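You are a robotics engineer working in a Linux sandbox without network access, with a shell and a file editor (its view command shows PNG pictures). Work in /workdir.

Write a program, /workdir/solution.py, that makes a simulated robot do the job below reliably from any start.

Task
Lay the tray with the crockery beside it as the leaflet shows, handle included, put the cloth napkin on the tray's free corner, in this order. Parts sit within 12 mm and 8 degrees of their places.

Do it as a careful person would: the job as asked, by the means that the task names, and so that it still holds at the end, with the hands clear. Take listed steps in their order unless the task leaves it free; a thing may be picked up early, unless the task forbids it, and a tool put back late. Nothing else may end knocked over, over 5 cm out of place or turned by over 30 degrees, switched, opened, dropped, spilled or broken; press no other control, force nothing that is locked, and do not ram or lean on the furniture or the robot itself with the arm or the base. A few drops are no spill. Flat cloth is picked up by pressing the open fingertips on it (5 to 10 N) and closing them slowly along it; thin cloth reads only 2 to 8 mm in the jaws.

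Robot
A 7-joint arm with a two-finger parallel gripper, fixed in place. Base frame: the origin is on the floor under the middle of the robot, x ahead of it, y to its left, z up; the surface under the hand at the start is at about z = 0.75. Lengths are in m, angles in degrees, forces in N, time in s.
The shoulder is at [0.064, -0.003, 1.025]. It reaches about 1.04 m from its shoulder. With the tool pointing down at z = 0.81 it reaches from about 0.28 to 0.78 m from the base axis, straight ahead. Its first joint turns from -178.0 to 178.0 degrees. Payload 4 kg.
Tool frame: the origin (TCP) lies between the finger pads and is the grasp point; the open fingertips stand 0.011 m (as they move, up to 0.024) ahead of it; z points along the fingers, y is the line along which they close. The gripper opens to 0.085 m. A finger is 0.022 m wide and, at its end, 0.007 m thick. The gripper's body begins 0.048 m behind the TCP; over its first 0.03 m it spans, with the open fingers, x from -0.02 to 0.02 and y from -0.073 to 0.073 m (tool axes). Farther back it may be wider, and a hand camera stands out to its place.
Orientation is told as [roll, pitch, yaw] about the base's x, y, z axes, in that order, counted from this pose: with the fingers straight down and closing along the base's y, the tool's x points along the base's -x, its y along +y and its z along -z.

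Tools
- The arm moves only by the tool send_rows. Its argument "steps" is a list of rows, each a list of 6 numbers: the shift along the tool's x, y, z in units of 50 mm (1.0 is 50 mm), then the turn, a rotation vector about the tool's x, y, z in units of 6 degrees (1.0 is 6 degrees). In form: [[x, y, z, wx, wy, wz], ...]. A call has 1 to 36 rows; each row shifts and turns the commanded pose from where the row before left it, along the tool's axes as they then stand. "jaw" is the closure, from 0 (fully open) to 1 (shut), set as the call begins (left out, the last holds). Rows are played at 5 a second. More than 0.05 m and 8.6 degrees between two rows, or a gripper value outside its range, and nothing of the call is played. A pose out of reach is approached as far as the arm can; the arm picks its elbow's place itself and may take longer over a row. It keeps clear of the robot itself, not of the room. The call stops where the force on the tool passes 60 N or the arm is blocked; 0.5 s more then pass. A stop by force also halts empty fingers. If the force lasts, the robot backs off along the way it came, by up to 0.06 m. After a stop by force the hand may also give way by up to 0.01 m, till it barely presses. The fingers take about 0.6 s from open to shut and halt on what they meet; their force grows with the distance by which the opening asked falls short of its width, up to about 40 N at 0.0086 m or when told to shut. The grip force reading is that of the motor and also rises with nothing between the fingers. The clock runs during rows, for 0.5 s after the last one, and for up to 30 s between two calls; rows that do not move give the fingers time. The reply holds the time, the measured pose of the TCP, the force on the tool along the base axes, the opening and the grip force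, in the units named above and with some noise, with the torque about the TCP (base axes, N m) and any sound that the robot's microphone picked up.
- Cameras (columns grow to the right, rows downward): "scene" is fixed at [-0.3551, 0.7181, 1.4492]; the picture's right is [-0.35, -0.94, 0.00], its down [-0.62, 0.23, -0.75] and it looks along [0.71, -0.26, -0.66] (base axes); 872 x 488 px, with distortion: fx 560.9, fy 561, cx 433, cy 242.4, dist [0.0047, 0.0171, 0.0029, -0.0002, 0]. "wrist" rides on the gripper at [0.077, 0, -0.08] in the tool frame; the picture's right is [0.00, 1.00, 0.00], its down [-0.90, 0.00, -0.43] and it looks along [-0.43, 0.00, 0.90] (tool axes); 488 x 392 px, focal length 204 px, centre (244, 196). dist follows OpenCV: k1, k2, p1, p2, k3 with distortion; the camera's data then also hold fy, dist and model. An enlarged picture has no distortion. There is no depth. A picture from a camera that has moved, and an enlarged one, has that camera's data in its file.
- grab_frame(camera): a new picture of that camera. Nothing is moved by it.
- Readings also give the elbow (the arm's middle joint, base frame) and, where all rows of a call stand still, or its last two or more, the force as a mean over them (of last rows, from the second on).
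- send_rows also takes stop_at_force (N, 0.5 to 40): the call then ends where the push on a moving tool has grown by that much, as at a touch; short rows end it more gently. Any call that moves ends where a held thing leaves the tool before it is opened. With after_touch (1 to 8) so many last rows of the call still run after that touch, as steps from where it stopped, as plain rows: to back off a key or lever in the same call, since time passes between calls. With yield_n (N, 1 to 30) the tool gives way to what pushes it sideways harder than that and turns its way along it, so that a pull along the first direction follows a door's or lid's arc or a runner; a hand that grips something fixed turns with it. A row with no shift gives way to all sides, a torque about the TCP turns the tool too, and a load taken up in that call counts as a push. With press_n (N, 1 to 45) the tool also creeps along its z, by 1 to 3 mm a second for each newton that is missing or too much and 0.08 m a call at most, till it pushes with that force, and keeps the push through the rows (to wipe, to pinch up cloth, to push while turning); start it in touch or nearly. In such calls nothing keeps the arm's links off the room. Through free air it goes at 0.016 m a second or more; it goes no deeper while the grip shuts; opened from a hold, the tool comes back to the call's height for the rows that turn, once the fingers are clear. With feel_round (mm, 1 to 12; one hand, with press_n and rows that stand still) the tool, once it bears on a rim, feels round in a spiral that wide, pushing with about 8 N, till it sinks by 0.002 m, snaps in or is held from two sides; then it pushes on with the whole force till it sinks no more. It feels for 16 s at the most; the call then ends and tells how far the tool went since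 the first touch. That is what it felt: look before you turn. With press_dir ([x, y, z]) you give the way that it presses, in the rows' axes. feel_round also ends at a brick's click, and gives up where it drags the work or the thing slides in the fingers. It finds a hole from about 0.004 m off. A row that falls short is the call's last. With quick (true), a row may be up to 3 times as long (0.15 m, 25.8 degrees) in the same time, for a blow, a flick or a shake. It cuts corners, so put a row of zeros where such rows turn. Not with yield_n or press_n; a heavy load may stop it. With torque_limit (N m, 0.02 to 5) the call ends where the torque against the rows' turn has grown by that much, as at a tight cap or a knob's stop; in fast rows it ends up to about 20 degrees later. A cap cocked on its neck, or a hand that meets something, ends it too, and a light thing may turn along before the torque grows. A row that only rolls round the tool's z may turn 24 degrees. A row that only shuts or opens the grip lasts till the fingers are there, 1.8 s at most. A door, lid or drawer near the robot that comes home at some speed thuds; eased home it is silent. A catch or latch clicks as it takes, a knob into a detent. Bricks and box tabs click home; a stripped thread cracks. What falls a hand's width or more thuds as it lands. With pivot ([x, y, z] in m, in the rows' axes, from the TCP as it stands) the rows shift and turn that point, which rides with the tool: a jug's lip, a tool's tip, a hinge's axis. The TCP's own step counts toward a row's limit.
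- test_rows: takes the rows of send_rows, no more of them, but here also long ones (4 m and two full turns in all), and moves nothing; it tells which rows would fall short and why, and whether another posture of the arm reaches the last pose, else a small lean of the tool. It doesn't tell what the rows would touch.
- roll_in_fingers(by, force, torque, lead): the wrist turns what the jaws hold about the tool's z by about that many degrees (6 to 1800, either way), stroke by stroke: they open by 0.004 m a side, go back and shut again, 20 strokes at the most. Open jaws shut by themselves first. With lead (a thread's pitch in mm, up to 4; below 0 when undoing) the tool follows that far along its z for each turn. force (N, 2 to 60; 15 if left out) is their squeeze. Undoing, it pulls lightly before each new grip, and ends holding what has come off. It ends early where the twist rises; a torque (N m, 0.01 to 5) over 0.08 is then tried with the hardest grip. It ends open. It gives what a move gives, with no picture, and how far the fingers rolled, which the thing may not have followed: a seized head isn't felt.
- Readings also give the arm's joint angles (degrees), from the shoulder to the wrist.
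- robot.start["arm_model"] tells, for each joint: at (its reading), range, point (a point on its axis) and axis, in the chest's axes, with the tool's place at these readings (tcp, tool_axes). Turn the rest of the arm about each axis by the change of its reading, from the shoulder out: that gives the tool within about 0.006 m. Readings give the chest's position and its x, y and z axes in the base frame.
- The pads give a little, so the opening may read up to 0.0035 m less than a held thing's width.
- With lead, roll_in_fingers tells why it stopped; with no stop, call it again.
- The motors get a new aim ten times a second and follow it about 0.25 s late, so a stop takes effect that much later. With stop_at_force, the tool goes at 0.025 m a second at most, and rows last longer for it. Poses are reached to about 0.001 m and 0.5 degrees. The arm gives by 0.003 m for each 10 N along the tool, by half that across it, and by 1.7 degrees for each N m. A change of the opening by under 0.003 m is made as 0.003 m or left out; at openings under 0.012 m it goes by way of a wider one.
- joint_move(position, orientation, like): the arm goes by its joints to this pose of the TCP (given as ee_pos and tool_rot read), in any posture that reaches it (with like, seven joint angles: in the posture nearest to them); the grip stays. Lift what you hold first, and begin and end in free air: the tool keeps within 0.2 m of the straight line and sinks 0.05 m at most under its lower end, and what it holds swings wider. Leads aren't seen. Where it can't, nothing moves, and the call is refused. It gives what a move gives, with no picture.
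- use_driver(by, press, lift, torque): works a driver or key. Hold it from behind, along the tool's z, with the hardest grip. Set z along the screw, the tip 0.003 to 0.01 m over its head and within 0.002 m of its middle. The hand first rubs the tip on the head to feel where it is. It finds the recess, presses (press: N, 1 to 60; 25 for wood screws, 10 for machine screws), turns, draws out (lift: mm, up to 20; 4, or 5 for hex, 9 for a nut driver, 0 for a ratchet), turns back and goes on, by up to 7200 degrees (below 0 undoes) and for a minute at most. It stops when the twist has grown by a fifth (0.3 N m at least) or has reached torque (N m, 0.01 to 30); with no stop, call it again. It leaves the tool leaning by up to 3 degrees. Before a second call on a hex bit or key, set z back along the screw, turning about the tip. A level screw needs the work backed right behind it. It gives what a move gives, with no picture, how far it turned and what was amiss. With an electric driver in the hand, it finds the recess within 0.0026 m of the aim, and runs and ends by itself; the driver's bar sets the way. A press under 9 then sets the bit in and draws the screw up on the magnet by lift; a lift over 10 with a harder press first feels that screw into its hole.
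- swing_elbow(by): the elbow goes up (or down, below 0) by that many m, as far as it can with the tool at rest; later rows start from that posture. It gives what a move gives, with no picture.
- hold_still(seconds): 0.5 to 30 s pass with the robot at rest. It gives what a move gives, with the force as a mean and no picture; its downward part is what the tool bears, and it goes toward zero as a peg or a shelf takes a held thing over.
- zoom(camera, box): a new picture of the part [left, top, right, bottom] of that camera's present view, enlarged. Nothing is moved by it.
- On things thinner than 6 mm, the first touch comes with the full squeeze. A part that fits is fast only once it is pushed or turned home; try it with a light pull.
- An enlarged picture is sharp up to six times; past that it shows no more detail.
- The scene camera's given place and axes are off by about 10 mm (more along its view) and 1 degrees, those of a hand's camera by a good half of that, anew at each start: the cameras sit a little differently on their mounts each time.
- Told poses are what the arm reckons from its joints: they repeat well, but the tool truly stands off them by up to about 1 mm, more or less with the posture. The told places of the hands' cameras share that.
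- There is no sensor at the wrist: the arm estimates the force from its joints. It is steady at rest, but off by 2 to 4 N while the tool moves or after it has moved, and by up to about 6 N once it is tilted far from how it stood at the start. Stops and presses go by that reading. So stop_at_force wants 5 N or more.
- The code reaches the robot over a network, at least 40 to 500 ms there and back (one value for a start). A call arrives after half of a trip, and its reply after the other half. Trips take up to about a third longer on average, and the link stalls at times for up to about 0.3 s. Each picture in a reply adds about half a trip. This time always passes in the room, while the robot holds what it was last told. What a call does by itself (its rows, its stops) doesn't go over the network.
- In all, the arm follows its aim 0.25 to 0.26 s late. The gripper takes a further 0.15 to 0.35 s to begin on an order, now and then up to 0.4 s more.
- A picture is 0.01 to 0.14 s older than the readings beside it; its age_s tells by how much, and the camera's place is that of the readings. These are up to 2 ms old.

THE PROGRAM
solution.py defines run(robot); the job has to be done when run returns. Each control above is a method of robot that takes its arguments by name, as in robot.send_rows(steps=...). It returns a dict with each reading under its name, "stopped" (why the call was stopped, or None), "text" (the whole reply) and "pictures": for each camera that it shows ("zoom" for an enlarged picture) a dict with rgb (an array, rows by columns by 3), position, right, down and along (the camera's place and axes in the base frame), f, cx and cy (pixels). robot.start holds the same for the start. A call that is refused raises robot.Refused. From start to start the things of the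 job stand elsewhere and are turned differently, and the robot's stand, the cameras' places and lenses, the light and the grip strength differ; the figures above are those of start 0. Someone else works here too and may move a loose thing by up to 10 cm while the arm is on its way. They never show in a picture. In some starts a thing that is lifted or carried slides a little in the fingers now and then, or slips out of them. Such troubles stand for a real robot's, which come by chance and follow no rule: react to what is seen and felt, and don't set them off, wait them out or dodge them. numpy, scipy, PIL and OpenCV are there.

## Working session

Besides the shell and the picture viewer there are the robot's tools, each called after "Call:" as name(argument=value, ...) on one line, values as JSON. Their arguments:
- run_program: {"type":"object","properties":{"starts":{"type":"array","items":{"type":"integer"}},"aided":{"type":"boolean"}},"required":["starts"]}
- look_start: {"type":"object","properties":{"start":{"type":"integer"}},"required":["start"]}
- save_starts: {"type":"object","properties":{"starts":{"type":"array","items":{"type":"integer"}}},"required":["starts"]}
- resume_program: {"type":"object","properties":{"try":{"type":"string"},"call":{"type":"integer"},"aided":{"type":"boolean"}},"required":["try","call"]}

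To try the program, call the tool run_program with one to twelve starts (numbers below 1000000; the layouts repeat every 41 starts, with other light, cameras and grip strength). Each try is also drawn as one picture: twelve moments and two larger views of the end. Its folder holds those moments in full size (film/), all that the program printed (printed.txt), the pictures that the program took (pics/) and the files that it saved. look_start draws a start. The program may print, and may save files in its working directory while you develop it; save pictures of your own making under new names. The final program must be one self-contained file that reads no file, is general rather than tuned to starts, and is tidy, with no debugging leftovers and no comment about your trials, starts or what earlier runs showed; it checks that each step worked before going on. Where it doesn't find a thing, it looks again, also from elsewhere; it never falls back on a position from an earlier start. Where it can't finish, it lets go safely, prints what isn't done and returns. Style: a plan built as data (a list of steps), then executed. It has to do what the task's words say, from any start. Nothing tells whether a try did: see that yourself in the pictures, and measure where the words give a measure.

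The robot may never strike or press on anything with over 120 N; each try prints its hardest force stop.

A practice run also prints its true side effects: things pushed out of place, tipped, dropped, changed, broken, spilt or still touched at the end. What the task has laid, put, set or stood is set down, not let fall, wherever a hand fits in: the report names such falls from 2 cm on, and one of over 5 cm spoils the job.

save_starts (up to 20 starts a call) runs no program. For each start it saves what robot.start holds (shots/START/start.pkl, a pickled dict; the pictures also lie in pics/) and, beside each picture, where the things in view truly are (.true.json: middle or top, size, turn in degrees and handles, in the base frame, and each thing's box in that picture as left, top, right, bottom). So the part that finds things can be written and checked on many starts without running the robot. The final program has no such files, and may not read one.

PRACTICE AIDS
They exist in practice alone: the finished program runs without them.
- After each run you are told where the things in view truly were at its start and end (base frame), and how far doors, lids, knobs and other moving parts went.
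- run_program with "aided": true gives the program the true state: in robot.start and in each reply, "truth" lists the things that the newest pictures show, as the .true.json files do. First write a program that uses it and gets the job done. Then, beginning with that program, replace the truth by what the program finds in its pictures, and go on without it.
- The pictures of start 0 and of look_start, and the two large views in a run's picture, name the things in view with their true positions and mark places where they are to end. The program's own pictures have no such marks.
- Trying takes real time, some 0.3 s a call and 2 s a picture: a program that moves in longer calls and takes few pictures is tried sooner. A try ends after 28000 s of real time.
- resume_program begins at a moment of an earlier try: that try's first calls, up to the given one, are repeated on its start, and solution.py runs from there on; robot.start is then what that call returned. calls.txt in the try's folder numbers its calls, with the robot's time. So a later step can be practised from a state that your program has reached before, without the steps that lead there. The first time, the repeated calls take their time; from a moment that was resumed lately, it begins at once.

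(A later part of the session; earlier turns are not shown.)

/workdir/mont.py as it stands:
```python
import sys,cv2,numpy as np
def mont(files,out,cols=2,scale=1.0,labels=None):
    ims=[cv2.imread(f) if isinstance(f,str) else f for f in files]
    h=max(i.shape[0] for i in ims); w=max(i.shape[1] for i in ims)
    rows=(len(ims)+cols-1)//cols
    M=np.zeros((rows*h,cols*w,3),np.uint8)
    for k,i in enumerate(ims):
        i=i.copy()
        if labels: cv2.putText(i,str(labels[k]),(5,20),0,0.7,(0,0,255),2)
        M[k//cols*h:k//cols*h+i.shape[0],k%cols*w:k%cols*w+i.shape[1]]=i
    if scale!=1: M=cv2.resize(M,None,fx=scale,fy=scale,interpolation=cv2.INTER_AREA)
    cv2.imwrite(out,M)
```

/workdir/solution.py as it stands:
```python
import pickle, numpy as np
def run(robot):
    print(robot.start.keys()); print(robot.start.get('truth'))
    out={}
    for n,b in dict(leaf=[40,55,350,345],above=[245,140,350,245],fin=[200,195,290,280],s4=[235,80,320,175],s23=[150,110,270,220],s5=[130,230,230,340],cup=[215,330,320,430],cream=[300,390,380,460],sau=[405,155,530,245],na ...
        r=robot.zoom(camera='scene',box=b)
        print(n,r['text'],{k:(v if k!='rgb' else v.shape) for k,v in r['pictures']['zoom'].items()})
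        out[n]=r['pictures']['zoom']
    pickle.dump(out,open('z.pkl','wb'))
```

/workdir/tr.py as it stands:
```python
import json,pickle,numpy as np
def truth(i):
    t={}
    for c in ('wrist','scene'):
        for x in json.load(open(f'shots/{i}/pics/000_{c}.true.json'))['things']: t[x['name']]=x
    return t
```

View /workdir/tmp/a.png

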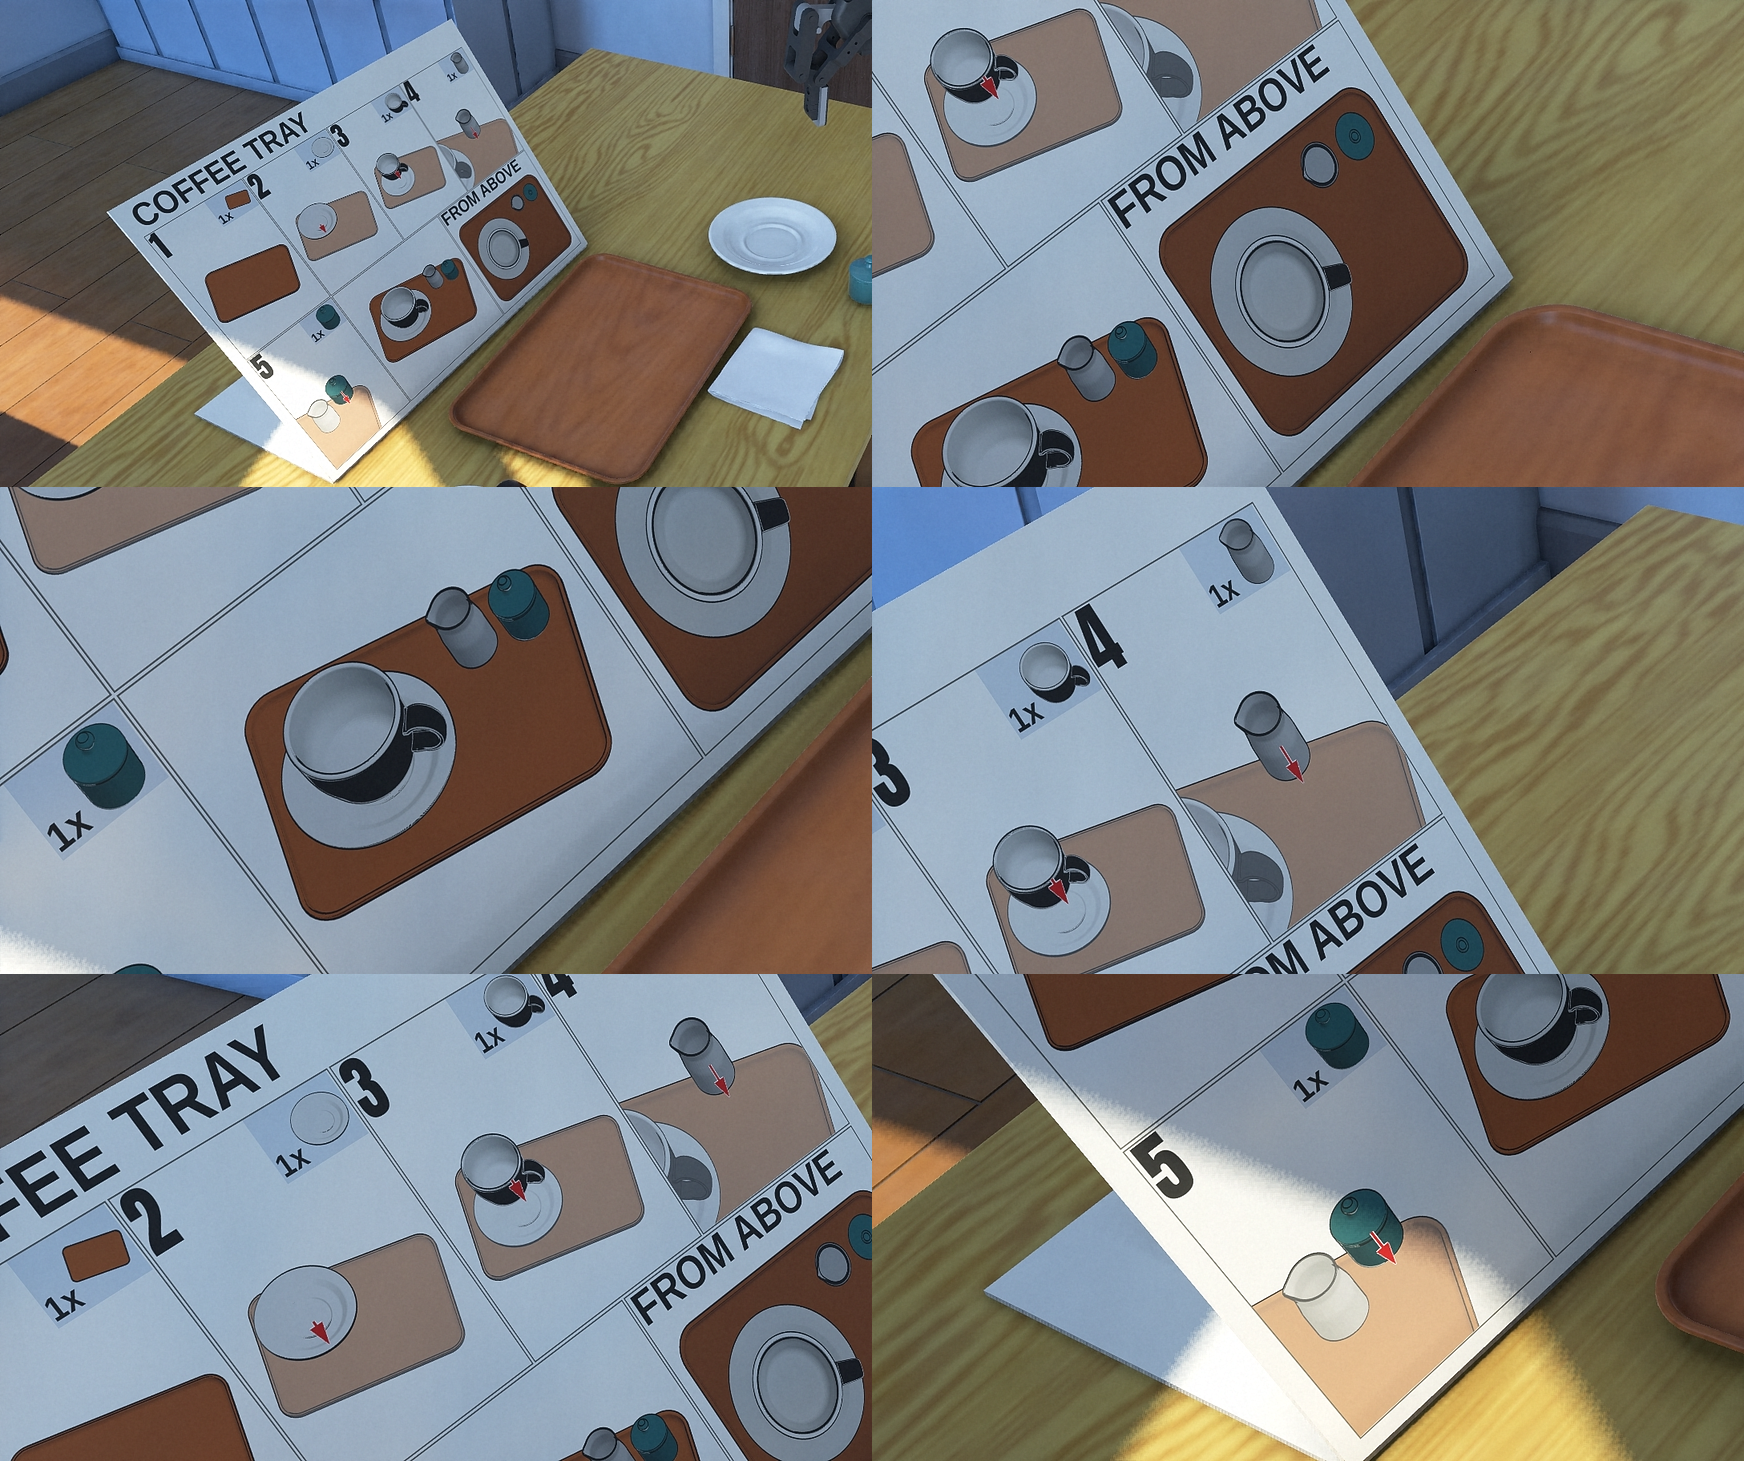

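View /workdir/tmp/b.png

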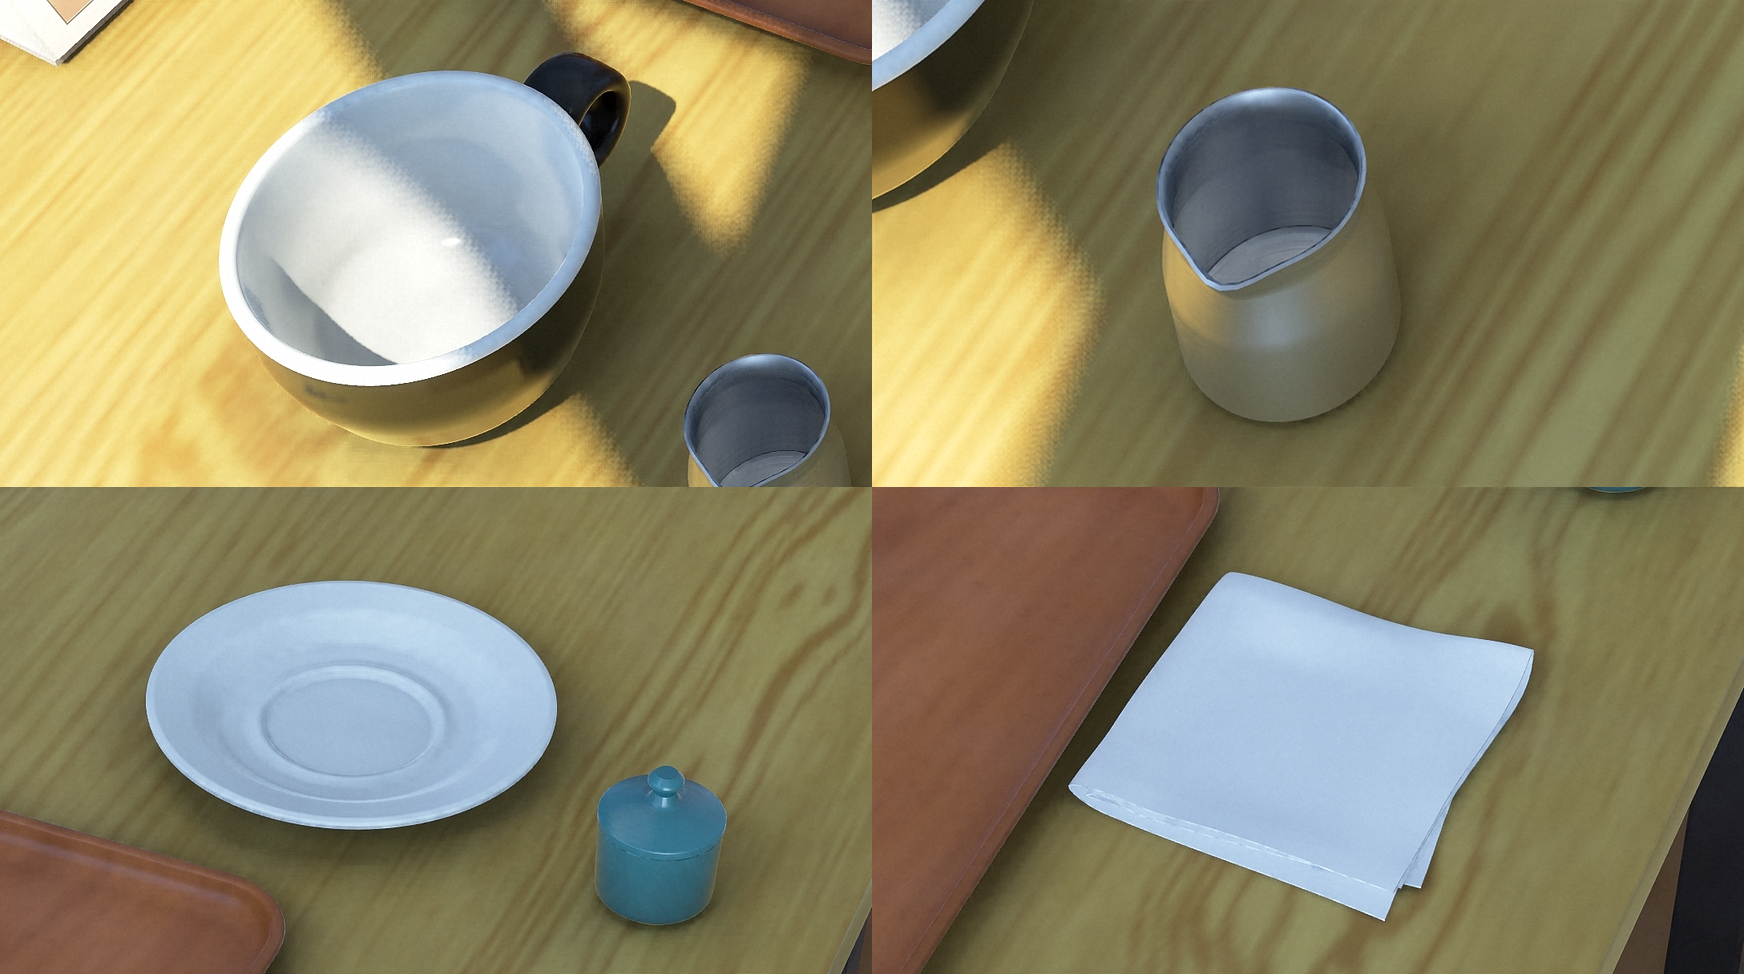

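```bash
cd /workdir; cat > tmp/leaf.py <<'E'
import pickle,cv2,numpy as np
from scipy.optimize import least_squares
from scipy.ndimage import map_coordinates
z=pickle.load(open('runs/004_start0/z.pkl','rb'))
im=z['above']['rgb']
# rough virtual corners: back-left, back-right, front-right, front-left
src=np.float32([[274,228],[489,74],[607,270],[411,449]])
L,W=0.306,0.222
dst=np.float32([[-L/2,W/2],[L/2,W/2],[L/2,-W/2],[-L/2,-W/2]])
g=cv2.GaussianBlur(im.astype(np.float32),(0,0),0.7)[...,2]
for it in range(3):
    H=cv2.getPerspectiveTransform(dst,src)
    lines=[]
    for k in range(4):
        a,b=dst[k],dst[(k+1)%4]; t=(b-a)/np.linalg.norm(b-a); n=np.array([-t[1],t[0]])
        P=[]
        for s in np.linspace(0.15,0.85,40):
            d=np.linspace(-0.01,0.006,161)
            q=cv2.perspectiveTransform((a+(b-a)*s+d[:,None]*n)[None].astype(np.float32),H)[0]
            v=map_coordinates(g,[q[:,1],q[:,0]],order=1)
            j=np.argmax(np.gradient(v)); P.append(q[j])
        vx,vy,x0,y0=cv2.fitLine(np.float32(P),cv2.DIST_HUBER,0,0.01,0.01).ravel()
        lines.append(np.cross([x0,y0,1],[x0+vx,y0+vy,1]))
    src=np.float32([(lambda p:p[:2]/p[2])(np.cross(lines[k-1],lines[k])) for k in range(4)])
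print(src)
S=4000
T=np.array([[S,0,700],[0,-S,520],[0,0,1.]])
H=cv2.getPerspectiveTransform(dst,src)
out=cv2.warpPerspective(im,T@np.linalg.inv(H),(1400,1040),flags=cv2.INTER_CUBIC)
out=np.clip(out*1.5,0,255).astype(np.uint8)
for x in np.arange(-0.15,0.151,0.01):
    for y in np.arange(-0.11,0.111,0.01):
        cv2.circle(out,(int(round(700+x*S)),int(round(520-y*S))),3 if abs(x*20-round(x*20))<1e-6 and abs(y*20-round(y*20))<1e-6 else 1,(255,255,0),-1)
cv2.imwrite('tmp/a.png',out[...,::-1])
E
python3 tmp/leaf.py
```

```text
[[273.31873 243.94127]
 [486.4187   75.07185]
 [605.6346  270.0373 ]
 [410.9625  449.23022]]
```

View /workdir/tmp/a.png

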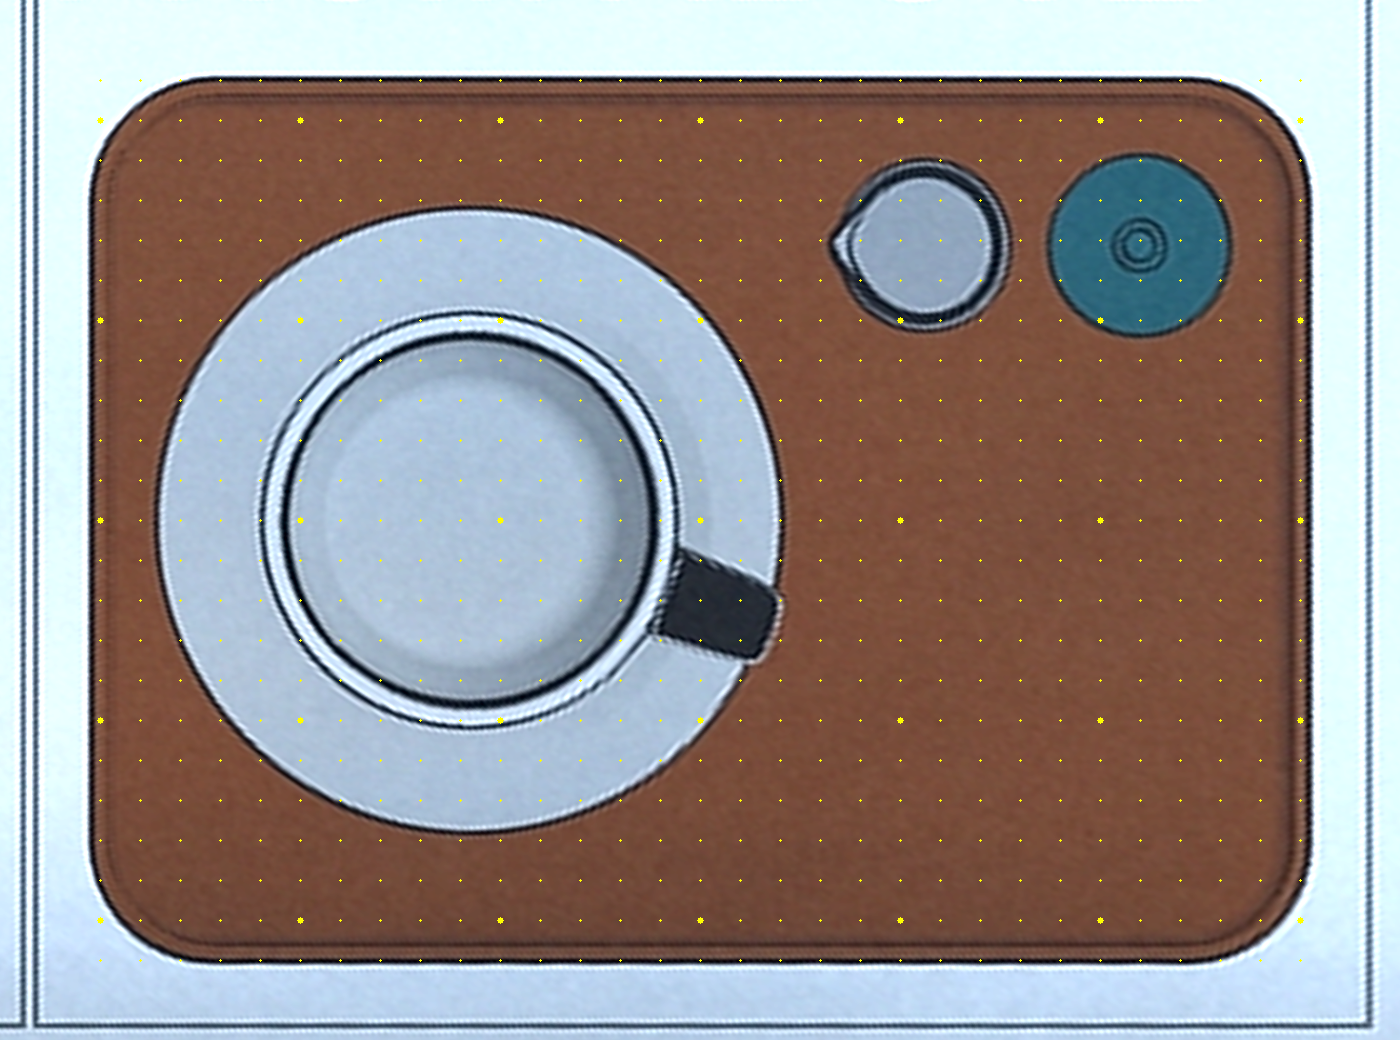

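```bash
cd /workdir; cat > tmp/leafall.py <<'E'
import sys; sys.path.insert(0,'/workdir')
import pickle,cv2,numpy as np
from mont import mont
from tr import truth
ref=cv2.cvtColor(pickle.load(open('runs/004_start0/z.pkl','rb'))['leaf']['rgb'],cv2.COLOR_RGB2GRAY)
q=np.float32([[108,212],[448,20],[588,243],[336,481]]); d=np.float32([[0,0],[840,0],[840,594],[0,594]])
flat=cv2.warpPerspective(ref,cv2.getPerspectiveTransform(q,d),(840,594))
sift=cv2.AffineFeature_create(cv2.SIFT_create(),3)
k0,d0=sift.detectAndCompute(cv2.resize(flat,None,fx=.5,fy=.5,interpolation=cv2.INTER_AREA),None)
out=[]
for i in range(41):
    im=cv2.imread(f'shots/{i}/pics/000_scene.png'); im=cv2.resize(im,None,fx=2,fy=2,interpolation=cv2.INTER_CUBIC)
    k1,d1=cv2.SIFT_create().detectAndCompute(cv2.cvtColor(im,cv2.COLOR_BGR2GRAY),None)
    m=cv2.BFMatcher().knnMatch(d1,d0,k=8); m=[x[0] for x in m if x[0].distance<0.85*x[-1].distance]
    H,_=cv2.findHomography(np.float32([k1[x.queryIdx].pt for x in m]),2*np.float32([k0[x.trainIdx].pt for x in m]),cv2.USAC_MAGSAC,6,maxIters=20000)
    w=cv2.warpPerspective(im,H,(840,594))[330:594,560:840]
    out.append(np.clip(w*(200/np.percentile(w,90)),0,255).astype(np.uint8))
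mont(out,'tmp/a.png',cols=9,scale=0.7,labels=range(41))
E
python3 tmp/leafall.py; python3 -c "
import pickle
for i in (22,30,5): d=pickle.load(open(f'shots/{i}/start.pkl','rb')); print(d['text'])"
mkdir -p src; cat > src/arm0.py <<'E'
import pickle, time
import numpy as np
from scipy.spatial.transform import Rotation

DOWN = np.diag([-1.0, 1.0, -1.0])
UP = np.array([0.0, 0.0, 1.0])
def spin(deg): return Rotation.from_euler('z', deg, degrees=True).as_matrix()
def heading(deg): return np.array([np.cos(np.radians(deg)), np.sin(np.radians(deg)), 0.0])
def bearing(v): return np.degrees(np.arctan2(v[1], v[0]))
def wrap(d): return (d + 180) % 360 - 180
class Pose:
    """TCP place; lean (horizontal vector, degrees, the way the fingers point); unwrapped yaw."""
    def __init__(s, p, yaw, lean=(0, 0)):
        s.p = np.array(p, float); s.yaw = float(yaw); s.lean = np.array(lean[:2], float)
    @property
    def R(s):
        return Rotation.from_rotvec([s.lean[1], -s.lean[0], 0], degrees=True).as_matrix() @ spin(s.yaw) @ DOWN
    def shifted(s, d): return Pose(s.p + d, s.yaw, s.lean)
    def at(s, p): return Pose(p, s.yaw, s.lean)
    def toward(s, o, t): return Pose(s.p + (o.p - s.p) * t, s.yaw + (o.yaw - s.yaw) * t, s.lean + (o.lean - s.lean) * t)
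def read_pose(r, near):
    R = Rotation.from_euler('xyz', r['tool_rot'], degrees=True).as_matrix() @ DOWN
    z = R[:, 2]; h = np.hypot(z[0], z[1])
    lean = z[:2] / max(h, 1e-9) * np.degrees(np.arctan2(h, -z[2]))
    flat = Pose([0, 0, 0], 0, lean).R.T @ R
    yaw = -bearing(flat[:, 0])
    return Pose(r['ee_pos'], near + wrap(yaw - near), lean)
class Arm:
    def __init__(s, robot, near=None):
        s.robot = robot; s.r = robot.start; s.log = []
        q = s.r['joint angles']
        s.pose = read_pose(s.r, q[6] - 180 + bearing(s.r['ee_pos']))
    def go(s, *goals, step=0.04, turn=7.0, rest=0, tag='', **kw):
        path = [s.pose]
        for g in goals:
            a = path[-1]
            ang = abs(g.yaw - a.yaw) + np.linalg.norm(g.lean - a.lean)
            n = int(np.ceil(max(np.linalg.norm(g.p - a.p) / step, ang / turn, 1)))
            path += [a.toward(g, (k + 1) / n) for k in range(n)]
        path += [path[-1]] * rest
        rows = [list(a.R.T @ (b.p - a.p) / 0.05) + list(Rotation.from_matrix(a.R.T @ b.R).as_rotvec(degrees=True) / 6) for a, b in zip(path, path[1:])]
        for k in range(0, len(rows), 36):
            t = time.time()
            s.r = s.robot.send_rows(steps=[[float(x) for x in r] for r in rows[k:k + 36]], **kw)
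            end = path[min(k + 36, len(rows))]
            m = read_pose(s.r, end.yaw)
            r = s.r
            print(tag, 't=%.1f' % r['time'], 'p', np.round(m.p, 4), 'err', np.round((m.p - end.p) * 1000, 1), 'yaw %.1f/%.1f' % (m.yaw, end.yaw), 'lean', np.round(m.lean, 1), 'F', r['force'], 'T', r['ft_torque'], 'w', r['gripper_width'], 'g', r['grip_force'], 'q', r['joint angles'], r['stopped'] or '', list(r.get('pictures', {})), 'real %.1f' % (time.time() - t))
            if s.r['stopped'] or 'press_n' in kw:
                s.pose = m; break
            s.pose = end
        return s.r
    def jaw(s, w, rest=4, **kw):
        return s.go(s.pose, rest=rest - 1, jaw=float(np.clip(1 - w / 0.085, 0, 1)), **kw)
    def pic(s, cam, box=None, tag=''):
        r = s.robot.zoom(camera=cam, box=[int(b) for b in box]) if box is not None else s.robot.grab_frame(camera=cam)
        p = dict(r['pictures']['zoom' if box is not None else cam]); p.update(tag=tag, cam=cam, tool=(s.r['ee_pos'], s.r['tool_rot']), w=s.r['gripper_width'], truth=r.get('truth'))
        s.log.append(p); return r
    def look_at(s, cam, P, size, tag=''):
        c = s.robot.start['pictures']['scene']
        d = np.array(P) - c['position']; z = d @ c['along']
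        u, v = c['cx'] + c['f'] * (d @ c['right']) / z, c['cy'] + c['f'] * (d @ c['down']) / z
        h = c['f'] * size / z / 2
        return s.pic(cam, [max(u - h, 0), max(v - h, 0), min(u + h, 872), min(v + h, 488)], tag)
    def save(s): pickle.dump(s.log, open('log.pkl', 'wb'))
def things(r): return {t['name'].split()[-1]: t for t in r.get('truth', [])}
def show(r, *names):
    for n, t in things(r).items():
        if n in names: print('   TRUE', n, {k: v for k, v in t.items() if k not in ('name', 'box')})
E
cat > src/e1.py <<'E'
def run(robot):
    A = Arm(robot); T = things(robot.start)
    print(A.pose.yaw)
    s = np.array(T['saucer']['centre']); s[2] = 0.75
    r = A.go(Pose(s + [0, 0, 0.2], -45), tag='over'); print(r['text']); print(r.keys())
    A.pic('wrist'); A.pic('wrist', [160, 130, 330, 260])
    d = heading(bearing(s) + 20)
    for w in (0.06, 0.04, 0.025, 0.012):
        A.jaw(w, tag='jaw %.3f' % w)
    A.jaw(0.03)
    # side view of the saucer with the tool leaning
    g = Pose(s - d * 0.12 + [0, 0, 0.06], bearing(d) - 90, d * 50)
    A.go(g.shifted([0, 0, 0.1]), g, tag='side')
    A.pic('wrist'); A.look_at('scene', g.p, 0.3)
    A.save()
E
cat src/arm0.py src/e1.py > solution.py
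```

```text
time: 0.0
ee_pos: [0.4484, -0.3069, 1.0736]
tool_rot: [0.0, 0.0, 0.0]
force: [0.0, 0.0, 0.0]
ft_torque: [0.0, 0.0, 0.0]
gripper_width: 0.0853
grip_force: 0.1
joint angles: [-24.0, 26.2, 24.7, 69.1, -10.7, 86.9, -133.0]
elbow: [0.2299, -0.0821, 1.4012]
chest position: [-0.0001, -0.0002, 1.0248]
chest axes: [[1.0, -0.0002, 0.0], [0.0002, 1.0, 0.0], [0.0, 0.0, 1.0]]
time: 0.0
ee_pos: [0.0502, 0.3732, 1.073]
tool_rot: [0.1, 0.0, 0.0]
force: [0.0, 0.0, 0.0]
ft_torque: [0.0, 0.0, 0.0]
gripper_width: 0.0851
grip_force: 0.1
joint angles: [91.3, 8.8, 0.0, 91.9, 0.0, 79.3, 88.7]
elbow: [0.064, 0.0641, 1.441]
chest position: [-0.0002, 0.0001, 1.0248]
chest axes: [[1.0, 0.0004, 0.0], [-0.0004, 1.0, 0.0], [0.0, 0.0, 1.0]]
time: 0.0
ee_pos: [0.439, 0.1364, 1.0546]
tool_rot: [0.0, 0.0, 0.1]
force: [0.0, 0.0, 0.0]
ft_torque: [0.0, 0.0, 0.0]
gripper_width: 0.0853
grip_force: 0.1
joint angles: [-22.9, 23.9, -62.6, 88.2, 21.3, 80.9, 139.0]
elbow: [0.2091, -0.072, 1.412]
chest position: [-0.0002, -0.0001, 1.0247]
chest axes: [[1.0, 0.0004, 0.0], [-0.0004, 1.0, 0.0], [0.0, 0.0, 1.0]]
```

View /workdir/tmp/a.png

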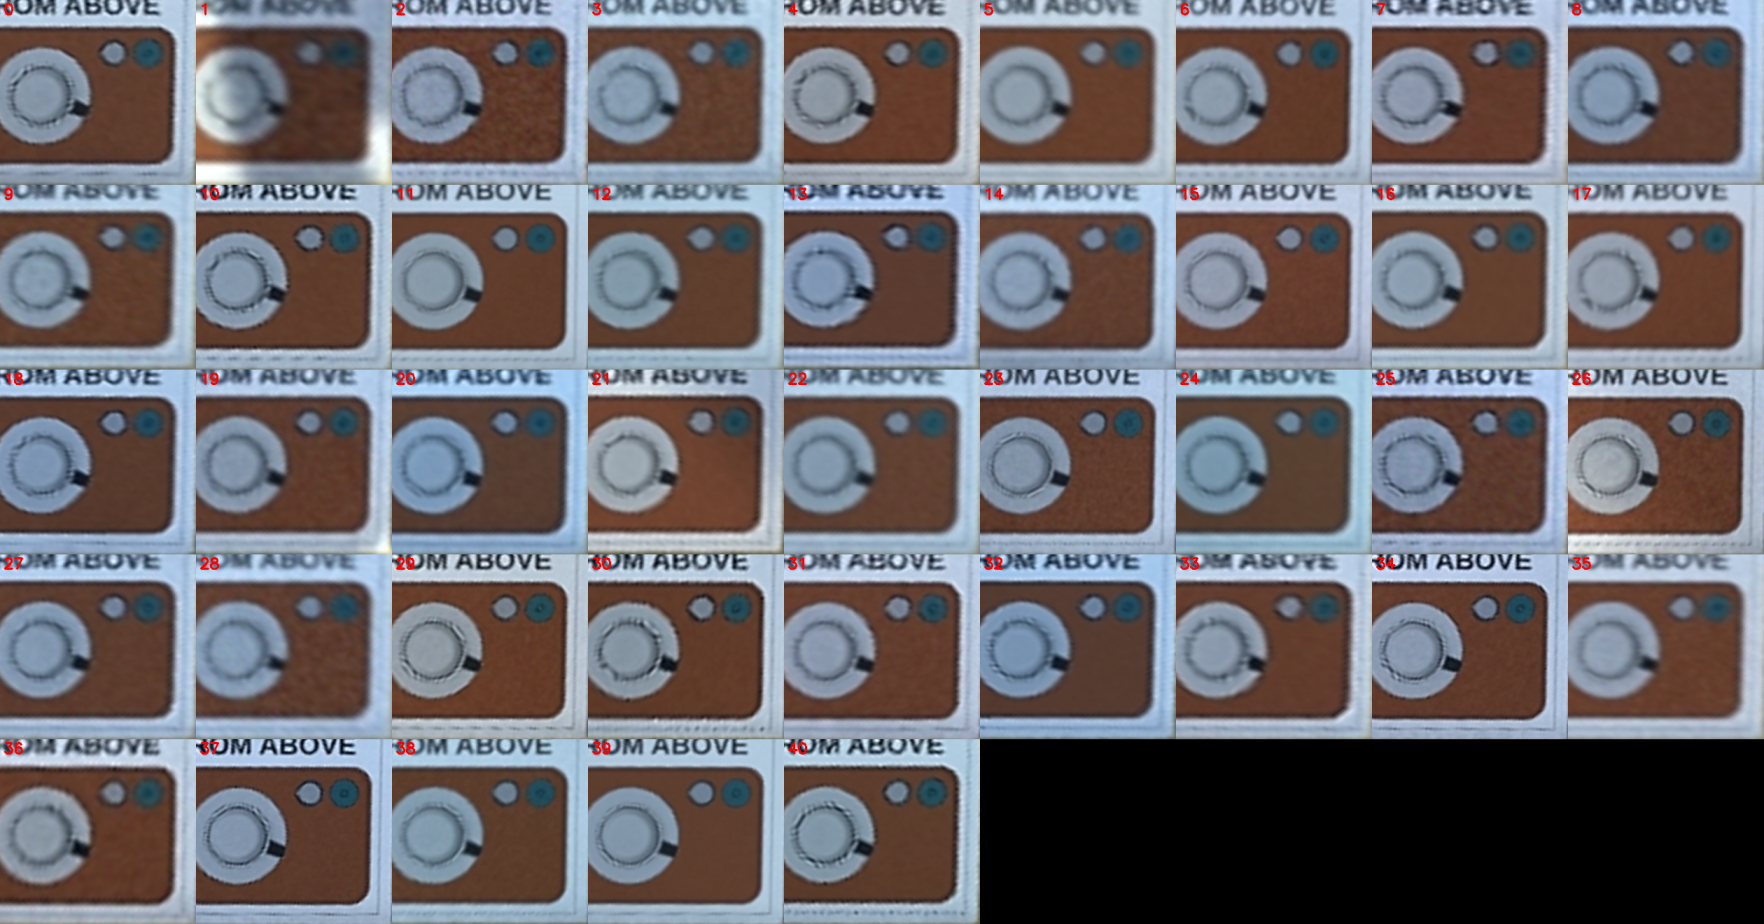

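Call:
run_program(starts=[0], aided=true)

```text
start 0: the program ran to its end; ended at 15 s after 11 calls; force stops 0; side effects: none; picture: runs/005_start0/film.png
truly, at the start (base frame, m): saucer middle [0.508, 0.349, 0.761], turned 141.0 degrees; coffee cup middle [0.166, 0.761, 0.784], turned -50.0 degrees; steel creamer middle [0.07, 0.696, 0.777], turned -31.0 degrees; small sugar pot middle [0.385, 0.28, 0.778], turned -24.0 degrees; cloth napkin middle [0.296, 0.428, 0.752], its own corners [[0.218, 0.436, 0.751], [0.224, 0.422, 0.753], [0.226, 0.428, 0.753], [0.224, 0.431, 0.755]], 28% lying open; tray's free corner top [0.414, 0.508, 0.754], turned -44.0 degrees; wooden tray middle [0.379, 0.589, 0.757], turned -44.0 degrees
truly, at the end (base frame, m): saucer middle [0.508, 0.349, 0.761], turned 141.0 degrees; coffee cup middle [0.166, 0.761, 0.784], turned -50.0 degrees; steel creamer middle [0.07, 0.696, 0.777], turned -31.0 degrees; small sugar pot middle [0.385, 0.28, 0.778], turned -24.0 degrees; cloth napkin middle [0.296, 0.428, 0.752], its own corners [[0.218, 0.436, 0.751], [0.224, 0.422, 0.753], [0.226, 0.428, 0.753], [0.224, 0.431, 0.755]], 28% lying open; tray's free corner top [0.414, 0.508, 0.754], turned -44.0 degrees; wooden tray middle [0.379, 0.589, 0.757], turned -44.0 degrees
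0.0
over t=2.2 p [0.509  0.3486 0.9495] err [ 1.  -0.4 -0.5] yaw -45.1/-45.0 lean [0. 0.] F [-1.4, 0.3, -0.2] T [-0.01, -0.28, -0.02] w 0.0852 g 0.1 q [41.9, 39.4, 8.2, 67.5, -5.4, 73.4, 100.9]  [] real 1.4
time: 2.2
ee_pos: [0.509, 0.3486, 0.9495]
tool_rot: [0.0, 0.0, -45.1]
force: [-1.4, 0.3, -0.2]
ft_torque: [-0.01, -0.28, -0.02]
gripper_width: 0.0852
grip_force: 0.1
joint angles: [41.9, 39.4, 8.2, 67.5, -5.4, 73.4, 100.9]
elbow: [0.2629, 0.1749, 1.349]
joints allow a turn about the tool's z of: [310.0, -110.0]
chest position: [-0.0001, -0.0001, 1.0248]
chest axes: [[1.0, 0.0, 0.0], [0.0, 1.0, 0.0], [0.0, 0.0, 1.0]]
dict_keys(['stopped', 'text', 'time', 'ee_pos', 'tool_rot', 'force', 'ft_torque', 'gripper_width', 'grip_force', 'joint angles', 'elbow', "joints allow a turn about the tool's z of", 'chest position', 'chest axes', 'truth', 'pictures'])
jaw 0.060 t=4.5 p [0.5086 0.3487 0.9498] err [ 0.6 -0.3 -0.2] yaw -45.0/-45.0 lean [0. 0.] F [-1.3, 0.0, 0.5] T [0.04, -0.26, 0.03] w 0.06 g 0.1 q [41.9, 39.4, 8.2, 67.6, -5.4, 73.3, 100.9]  [] real 1.3
jaw 0.040 t=6.3 p [0.5086 0.3488 0.9498] err [ 0.6 -0.2 -0.2] yaw -45.0/-45.0 lean [0. 0.] F [-1.3, 0.0, 0.5] T [0.05, -0.26, 0.04] w 0.04 g 0.0 q [41.9, 39.4, 8.2, 67.6, -5.4, 73.3, 100.9]  [] real 1.0
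jaw 0.025 t=8.0 p [0.5086 0.3488 0.9498] err [ 0.6 -0.2 -0.2] yaw -45.0/-45.0 lean [0. 0.] F [-1.3, 0.0, 0.4] T [0.04, -0.27, 0.02] w 0.0252 g 0.1 q [41.9, 39.4, 8.2, 67.6, -5.4, 73.3, 100.9]  [] real 1.3
jaw 0.012 t=10.0 p [0.5086 0.3487 0.9498] err [ 0.6 -0.3 -0.2] yaw -45.0/-45.0 lean [0. 0.] F [-1.3, 0.1, 0.5] T [0.04, -0.25, 0.03] w 0.012 g 0.0 q [41.9, 39.4, 8.2, 67.6, -5.4, 73.3, 100.9]  [] real 1.1
 t=11.7 p [0.5086 0.3488 0.9498] err [ 0.6 -0.2 -0.2] yaw -45.0/-45.0 lean [0. 0.] F [-1.3, 0.0, 0.5] T [0.05, -0.26, 0.04] w 0.03 g 0.2 q [41.9, 39.4, 8.2, 67.6, -5.4, 73.3, 100.9]  [] real 1.0
side t=15.0 p [0.438  0.2512 0.8099] err [-0.3 -0.1 -0.1] yaw -35.6/-35.5 lean [29.2 40.8] F [-1.1, 2.4, 1.8] T [-0.53, -0.18, -0.09] w 0.03 g 0.0 q [-22.2, 62.4, -51.5, 143.1, -3.4, -45.2, 152.7]  [] real 2.2
```

```bash
cd /workdir; cat > v.py <<'E'
import sys,pickle,glob,numpy as np
from mont import mont
def last(): return sorted(glob.glob('runs/*'),key=lambda s:int(s.split('/')[1].split('_')[0]))[-1]
if __name__=='__main__':
    run=sys.argv[1] if sys.argv[1]!='-' else last()
    L=pickle.load(open(run+'/log.pkl','rb'))
    idx=eval(sys.argv[4]) if len(sys.argv)>4 else range(len(L))
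    mont([L[i]['rgb'][...,::-1] for i in idx],'tmp/a.png',cols=int(sys.argv[2]),scale=float(sys.argv[3]),labels=[f"{i} {L[i]['tag']}" for i in idx])
    print(run,len(L))
E
python3 v.py - 2 1
```

```text
runs/005_start0 4
```

View /workdir/tmp/a.png

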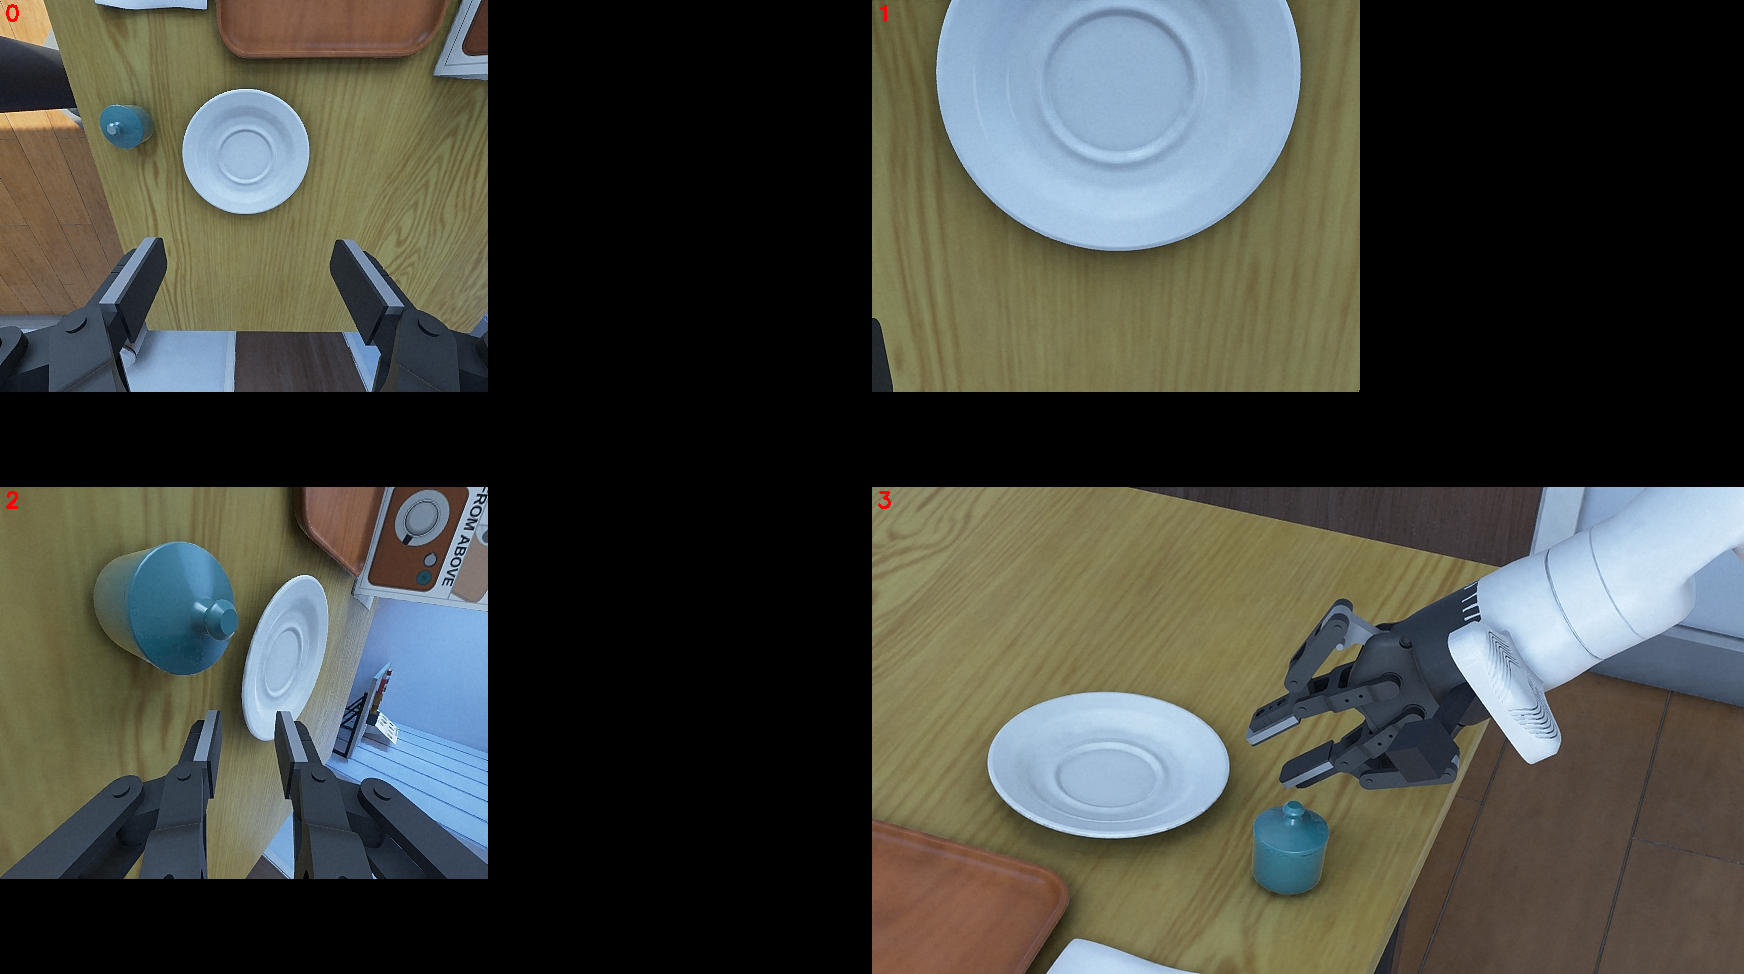

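```bash
cd /workdir; cat > src/e1.py <<'E'
def run(robot):
    A = Arm(robot); T = things(robot.start)
    for lean, D in ((52, 0.016), (42, 0.014), (30, 0.012)):
        s = np.array(T['saucer']['centre']); s[2] = 0.75
        d = heading(100); w = 0.02
        g = Pose(s, bearing(d) - 90, d * lean); z = g.R[:, 2]
        tip = s - d * 0.0765 + UP * 0.0205 + z * D
        low = tip[2] - (w / 2 + 0.007) * np.sin(np.radians(lean))
        tip[2] += max(0, 0.7515 - low)
        g = g.at(tip - z * 0.0235)
        pre = g.shifted(-z * 0.035)
        A.go(pre.shifted(UP * 0.1), pre, jaw=1 - w / 0.085, tag='pre', rest=2)
        A.go(g, step=0.005, stop_at_force=8, tag='in', rest=2)
        A.look_at('scene', tip, 0.16, 'in'); show(A.pic('wrist', tag='in'), 'saucer')
        A.jaw(0, tag='shut', rest=6)
        show(A.look_at('scene', tip, 0.16, 'shut'), 'saucer')
        A.go(g.shifted(UP * 0.04), step=0.008, rest=3, tag='lift')
        show(A.look_at('scene', tip, 0.16, 'lift'), 'saucer'); A.pic('wrist')
        robot.hold_still(seconds=5); show(A.pic('wrist'), 'saucer'); A.log.pop()
        A.go(g, step=0.005, stop_at_force=8, tag='down', rest=2)
        A.jaw(w, tag='open')
        A.go(pre, step=0.008, tag='out')
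        A.go(pre.shifted(UP * 0.05), tag='up')
        r = A.pic('scene'); A.log.pop(); show(r, 'saucer'); T = things(r)
    A.save()
E
cat src/arm0.py src/e1.py > solution.py
```

```text
(no output)
```

Call:
run_program(starts=[0], aided=true)

```text
start 0: the program ran to its end; ended at 66 s after 48 calls; force stops 0; side effects: none; picture: runs/006_start0/film.png
truly, at the start (base frame, m): saucer middle [0.508, 0.349, 0.761], turned 141.0 degrees; coffee cup middle [0.166, 0.761, 0.784], turned -50.0 degrees; steel creamer middle [0.07, 0.696, 0.777], turned -31.0 degrees; small sugar pot middle [0.385, 0.28, 0.778], turned -24.0 degrees; cloth napkin middle [0.296, 0.428, 0.752], its own corners [[0.218, 0.436, 0.751], [0.224, 0.422, 0.753], [0.226, 0.428, 0.753], [0.224, 0.431, 0.755]], 28% lying open; tray's free corner top [0.414, 0.508, 0.754], turned -44.0 degrees; wooden tray middle [0.379, 0.589, 0.757], turned -44.0 degrees
truly, at the end (base frame, m): saucer middle [0.514, 0.339, 0.761], turned 139.0 degrees; coffee cup middle [0.166, 0.761, 0.784], turned -50.0 degrees; steel creamer middle [0.07, 0.696, 0.777], turned -31.0 degrees; small sugar pot middle [0.385, 0.28, 0.778], turned -24.0 degrees; cloth napkin middle [0.296, 0.428, 0.752], its own corners [[0.218, 0.436, 0.751], [0.224, 0.422, 0.753], [0.226, 0.428, 0.753], [0.224, 0.431, 0.755]], 28% lying open; tray's free corner top [0.414, 0.508, 0.754], turned -44.0 degrees; wooden tray middle [0.379, 0.589, 0.757], turned -44.0 degrees
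tilt': 0, 'foot_top_z': [0.75, 0.773]}
pre t=46.8 p [0.5288 0.2415 0.8102] err [-0.5  0.7 -0.6] yaw 10.0/10.0 lean [-5.1 28.7] F [0.4, 2.0, -0.4] T [-0.26, -0.11, 0.15] w 0.0204 g 0.0 q [-23.5, 67.2, -67.2, 92.7, 41.4, 47.8, 143.8]  [] real 1.0
in t=49.4 p [0.5265 0.2579 0.7815] err [ 0.2 -0.1  1. ] yaw 9.9/10.0 lean [-4.9 28.8] F [-0.7, 0.9, 4.0] T [-0.25, -0.32, 0.03] w 0.0204 g 0.0 q [-20.8, 69.3, -64.5, 93.1, 43.6, 43.8, 142.2]  [] real 1.5
   TRUE saucer {'centre': [0.511, 0.339, 0.763], 'size': [0.155, 0.155, 0.023], 'yaw': 140.0, 'tilt': 2, 'foot_top_z': [0.747, 0.779]}
shut t=51.7 p [0.5254 0.2597 0.7849] err [-0.9  1.7  4.4] yaw 10.2/10.0 lean [-5.5 29.9] F [-2.5, -0.1, 10.0] T [0.44, -0.15, 0.23] w 0.0112 g 40.1 q [-21.5, 70.0, -65.4, 92.9, 43.0, 44.2, 143.2]  [] real 1.7
   TRUE saucer {'centre': [0.512, 0.338, 0.762], 'size': [0.155, 0.155, 0.023], 'yaw': 140.0, 'tilt': 1, 'foot_top_z': [0.749, 0.774]}
lift t=54.1 p [0.5261 0.258  0.8205] err [-0.2  0.   0. ] yaw 10.0/10.0 lean [-5.3 29.3] F [0.1, 0.8, 3.0] T [-0.11, -0.12, 0.12] w 0.0068 g 39.9 q [-22.0, 66.6, -67.8, 92.1, 40.6, 47.8, 142.7]  [] real 2.0
   TRUE saucer {'centre': [0.514, 0.331, 0.772], 'size': [0.155, 0.155, 0.023], 'yaw': 141.0, 'tilt': 20, 'foot_top_z': [0.724, 0.82]}
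   TRUE saucer {'centre': [0.514, 0.331, 0.772], 'size': [0.155, 0.155, 0.023], 'yaw': 141.0, 'tilt': 20, 'foot_top_z': [0.724, 0.82]}
down t=62.5 p [0.5266 0.2571 0.7877] err [ 0.3 -0.9  7.2] yaw 10.0/10.0 lean [-5.  30.2] F [-0.8, 0.1, 2.9] T [0.04, -0.25, 0.1] w 0.0088 g 39.6 q [-22.1, 69.6, -65.6, 93.4, 42.9, 43.8, 143.2] stopped in row 10: the force on the tool changed by as much as was asked; the commanded pose now lies on the row's line, as far along as the tool got [] real 2.6
open t=64.1 p [0.527  0.2571 0.7872] err [ 0.4  0.  -0.5] yaw 9.9/10.0 lean [-5.1 29.7] F [-1.1, 1.4, -0.8] T [-0.21, -0.27, -0.07] w 0.02 g 0.0 q [-21.7, 69.5, -65.4, 93.0, 42.9, 44.2, 143.0]  [] real 0.9
out t=65.4 p [0.5299 0.2411 0.8108] err [0.6 0.3 0. ] yaw 9.9/10.0 lean [-5.2 29.2] F [-1.0, 0.9, -0.2] T [-0.06, -0.27, 0.04] w 0.02 g 0.1 q [-23.9, 67.6, -67.5, 92.5, 41.1, 47.8, 144.4]  [] real 0.7
up t=66.3 p [0.5297 0.2414 0.8609] err [0.4 0.6 0.1] yaw 9.9/10.0 lean [-5.2 29.1] F [-0.5, 0.0, 0.1] T [-0.04, -0.19, 0.02] w 0.02 g 0.0 q [-24.7, 63.6, -71.1, 90.7, 37.6, 52.9, 144.3]  [] real 0.7
   TRUE saucer {'centre': [0.514, 0.339, 0.761], 'size': [0.155, 0.155, 0.023], 'yaw': 139.0, 'tilt': 0, 'foot_top_z': [0.75, 0.773]}
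```

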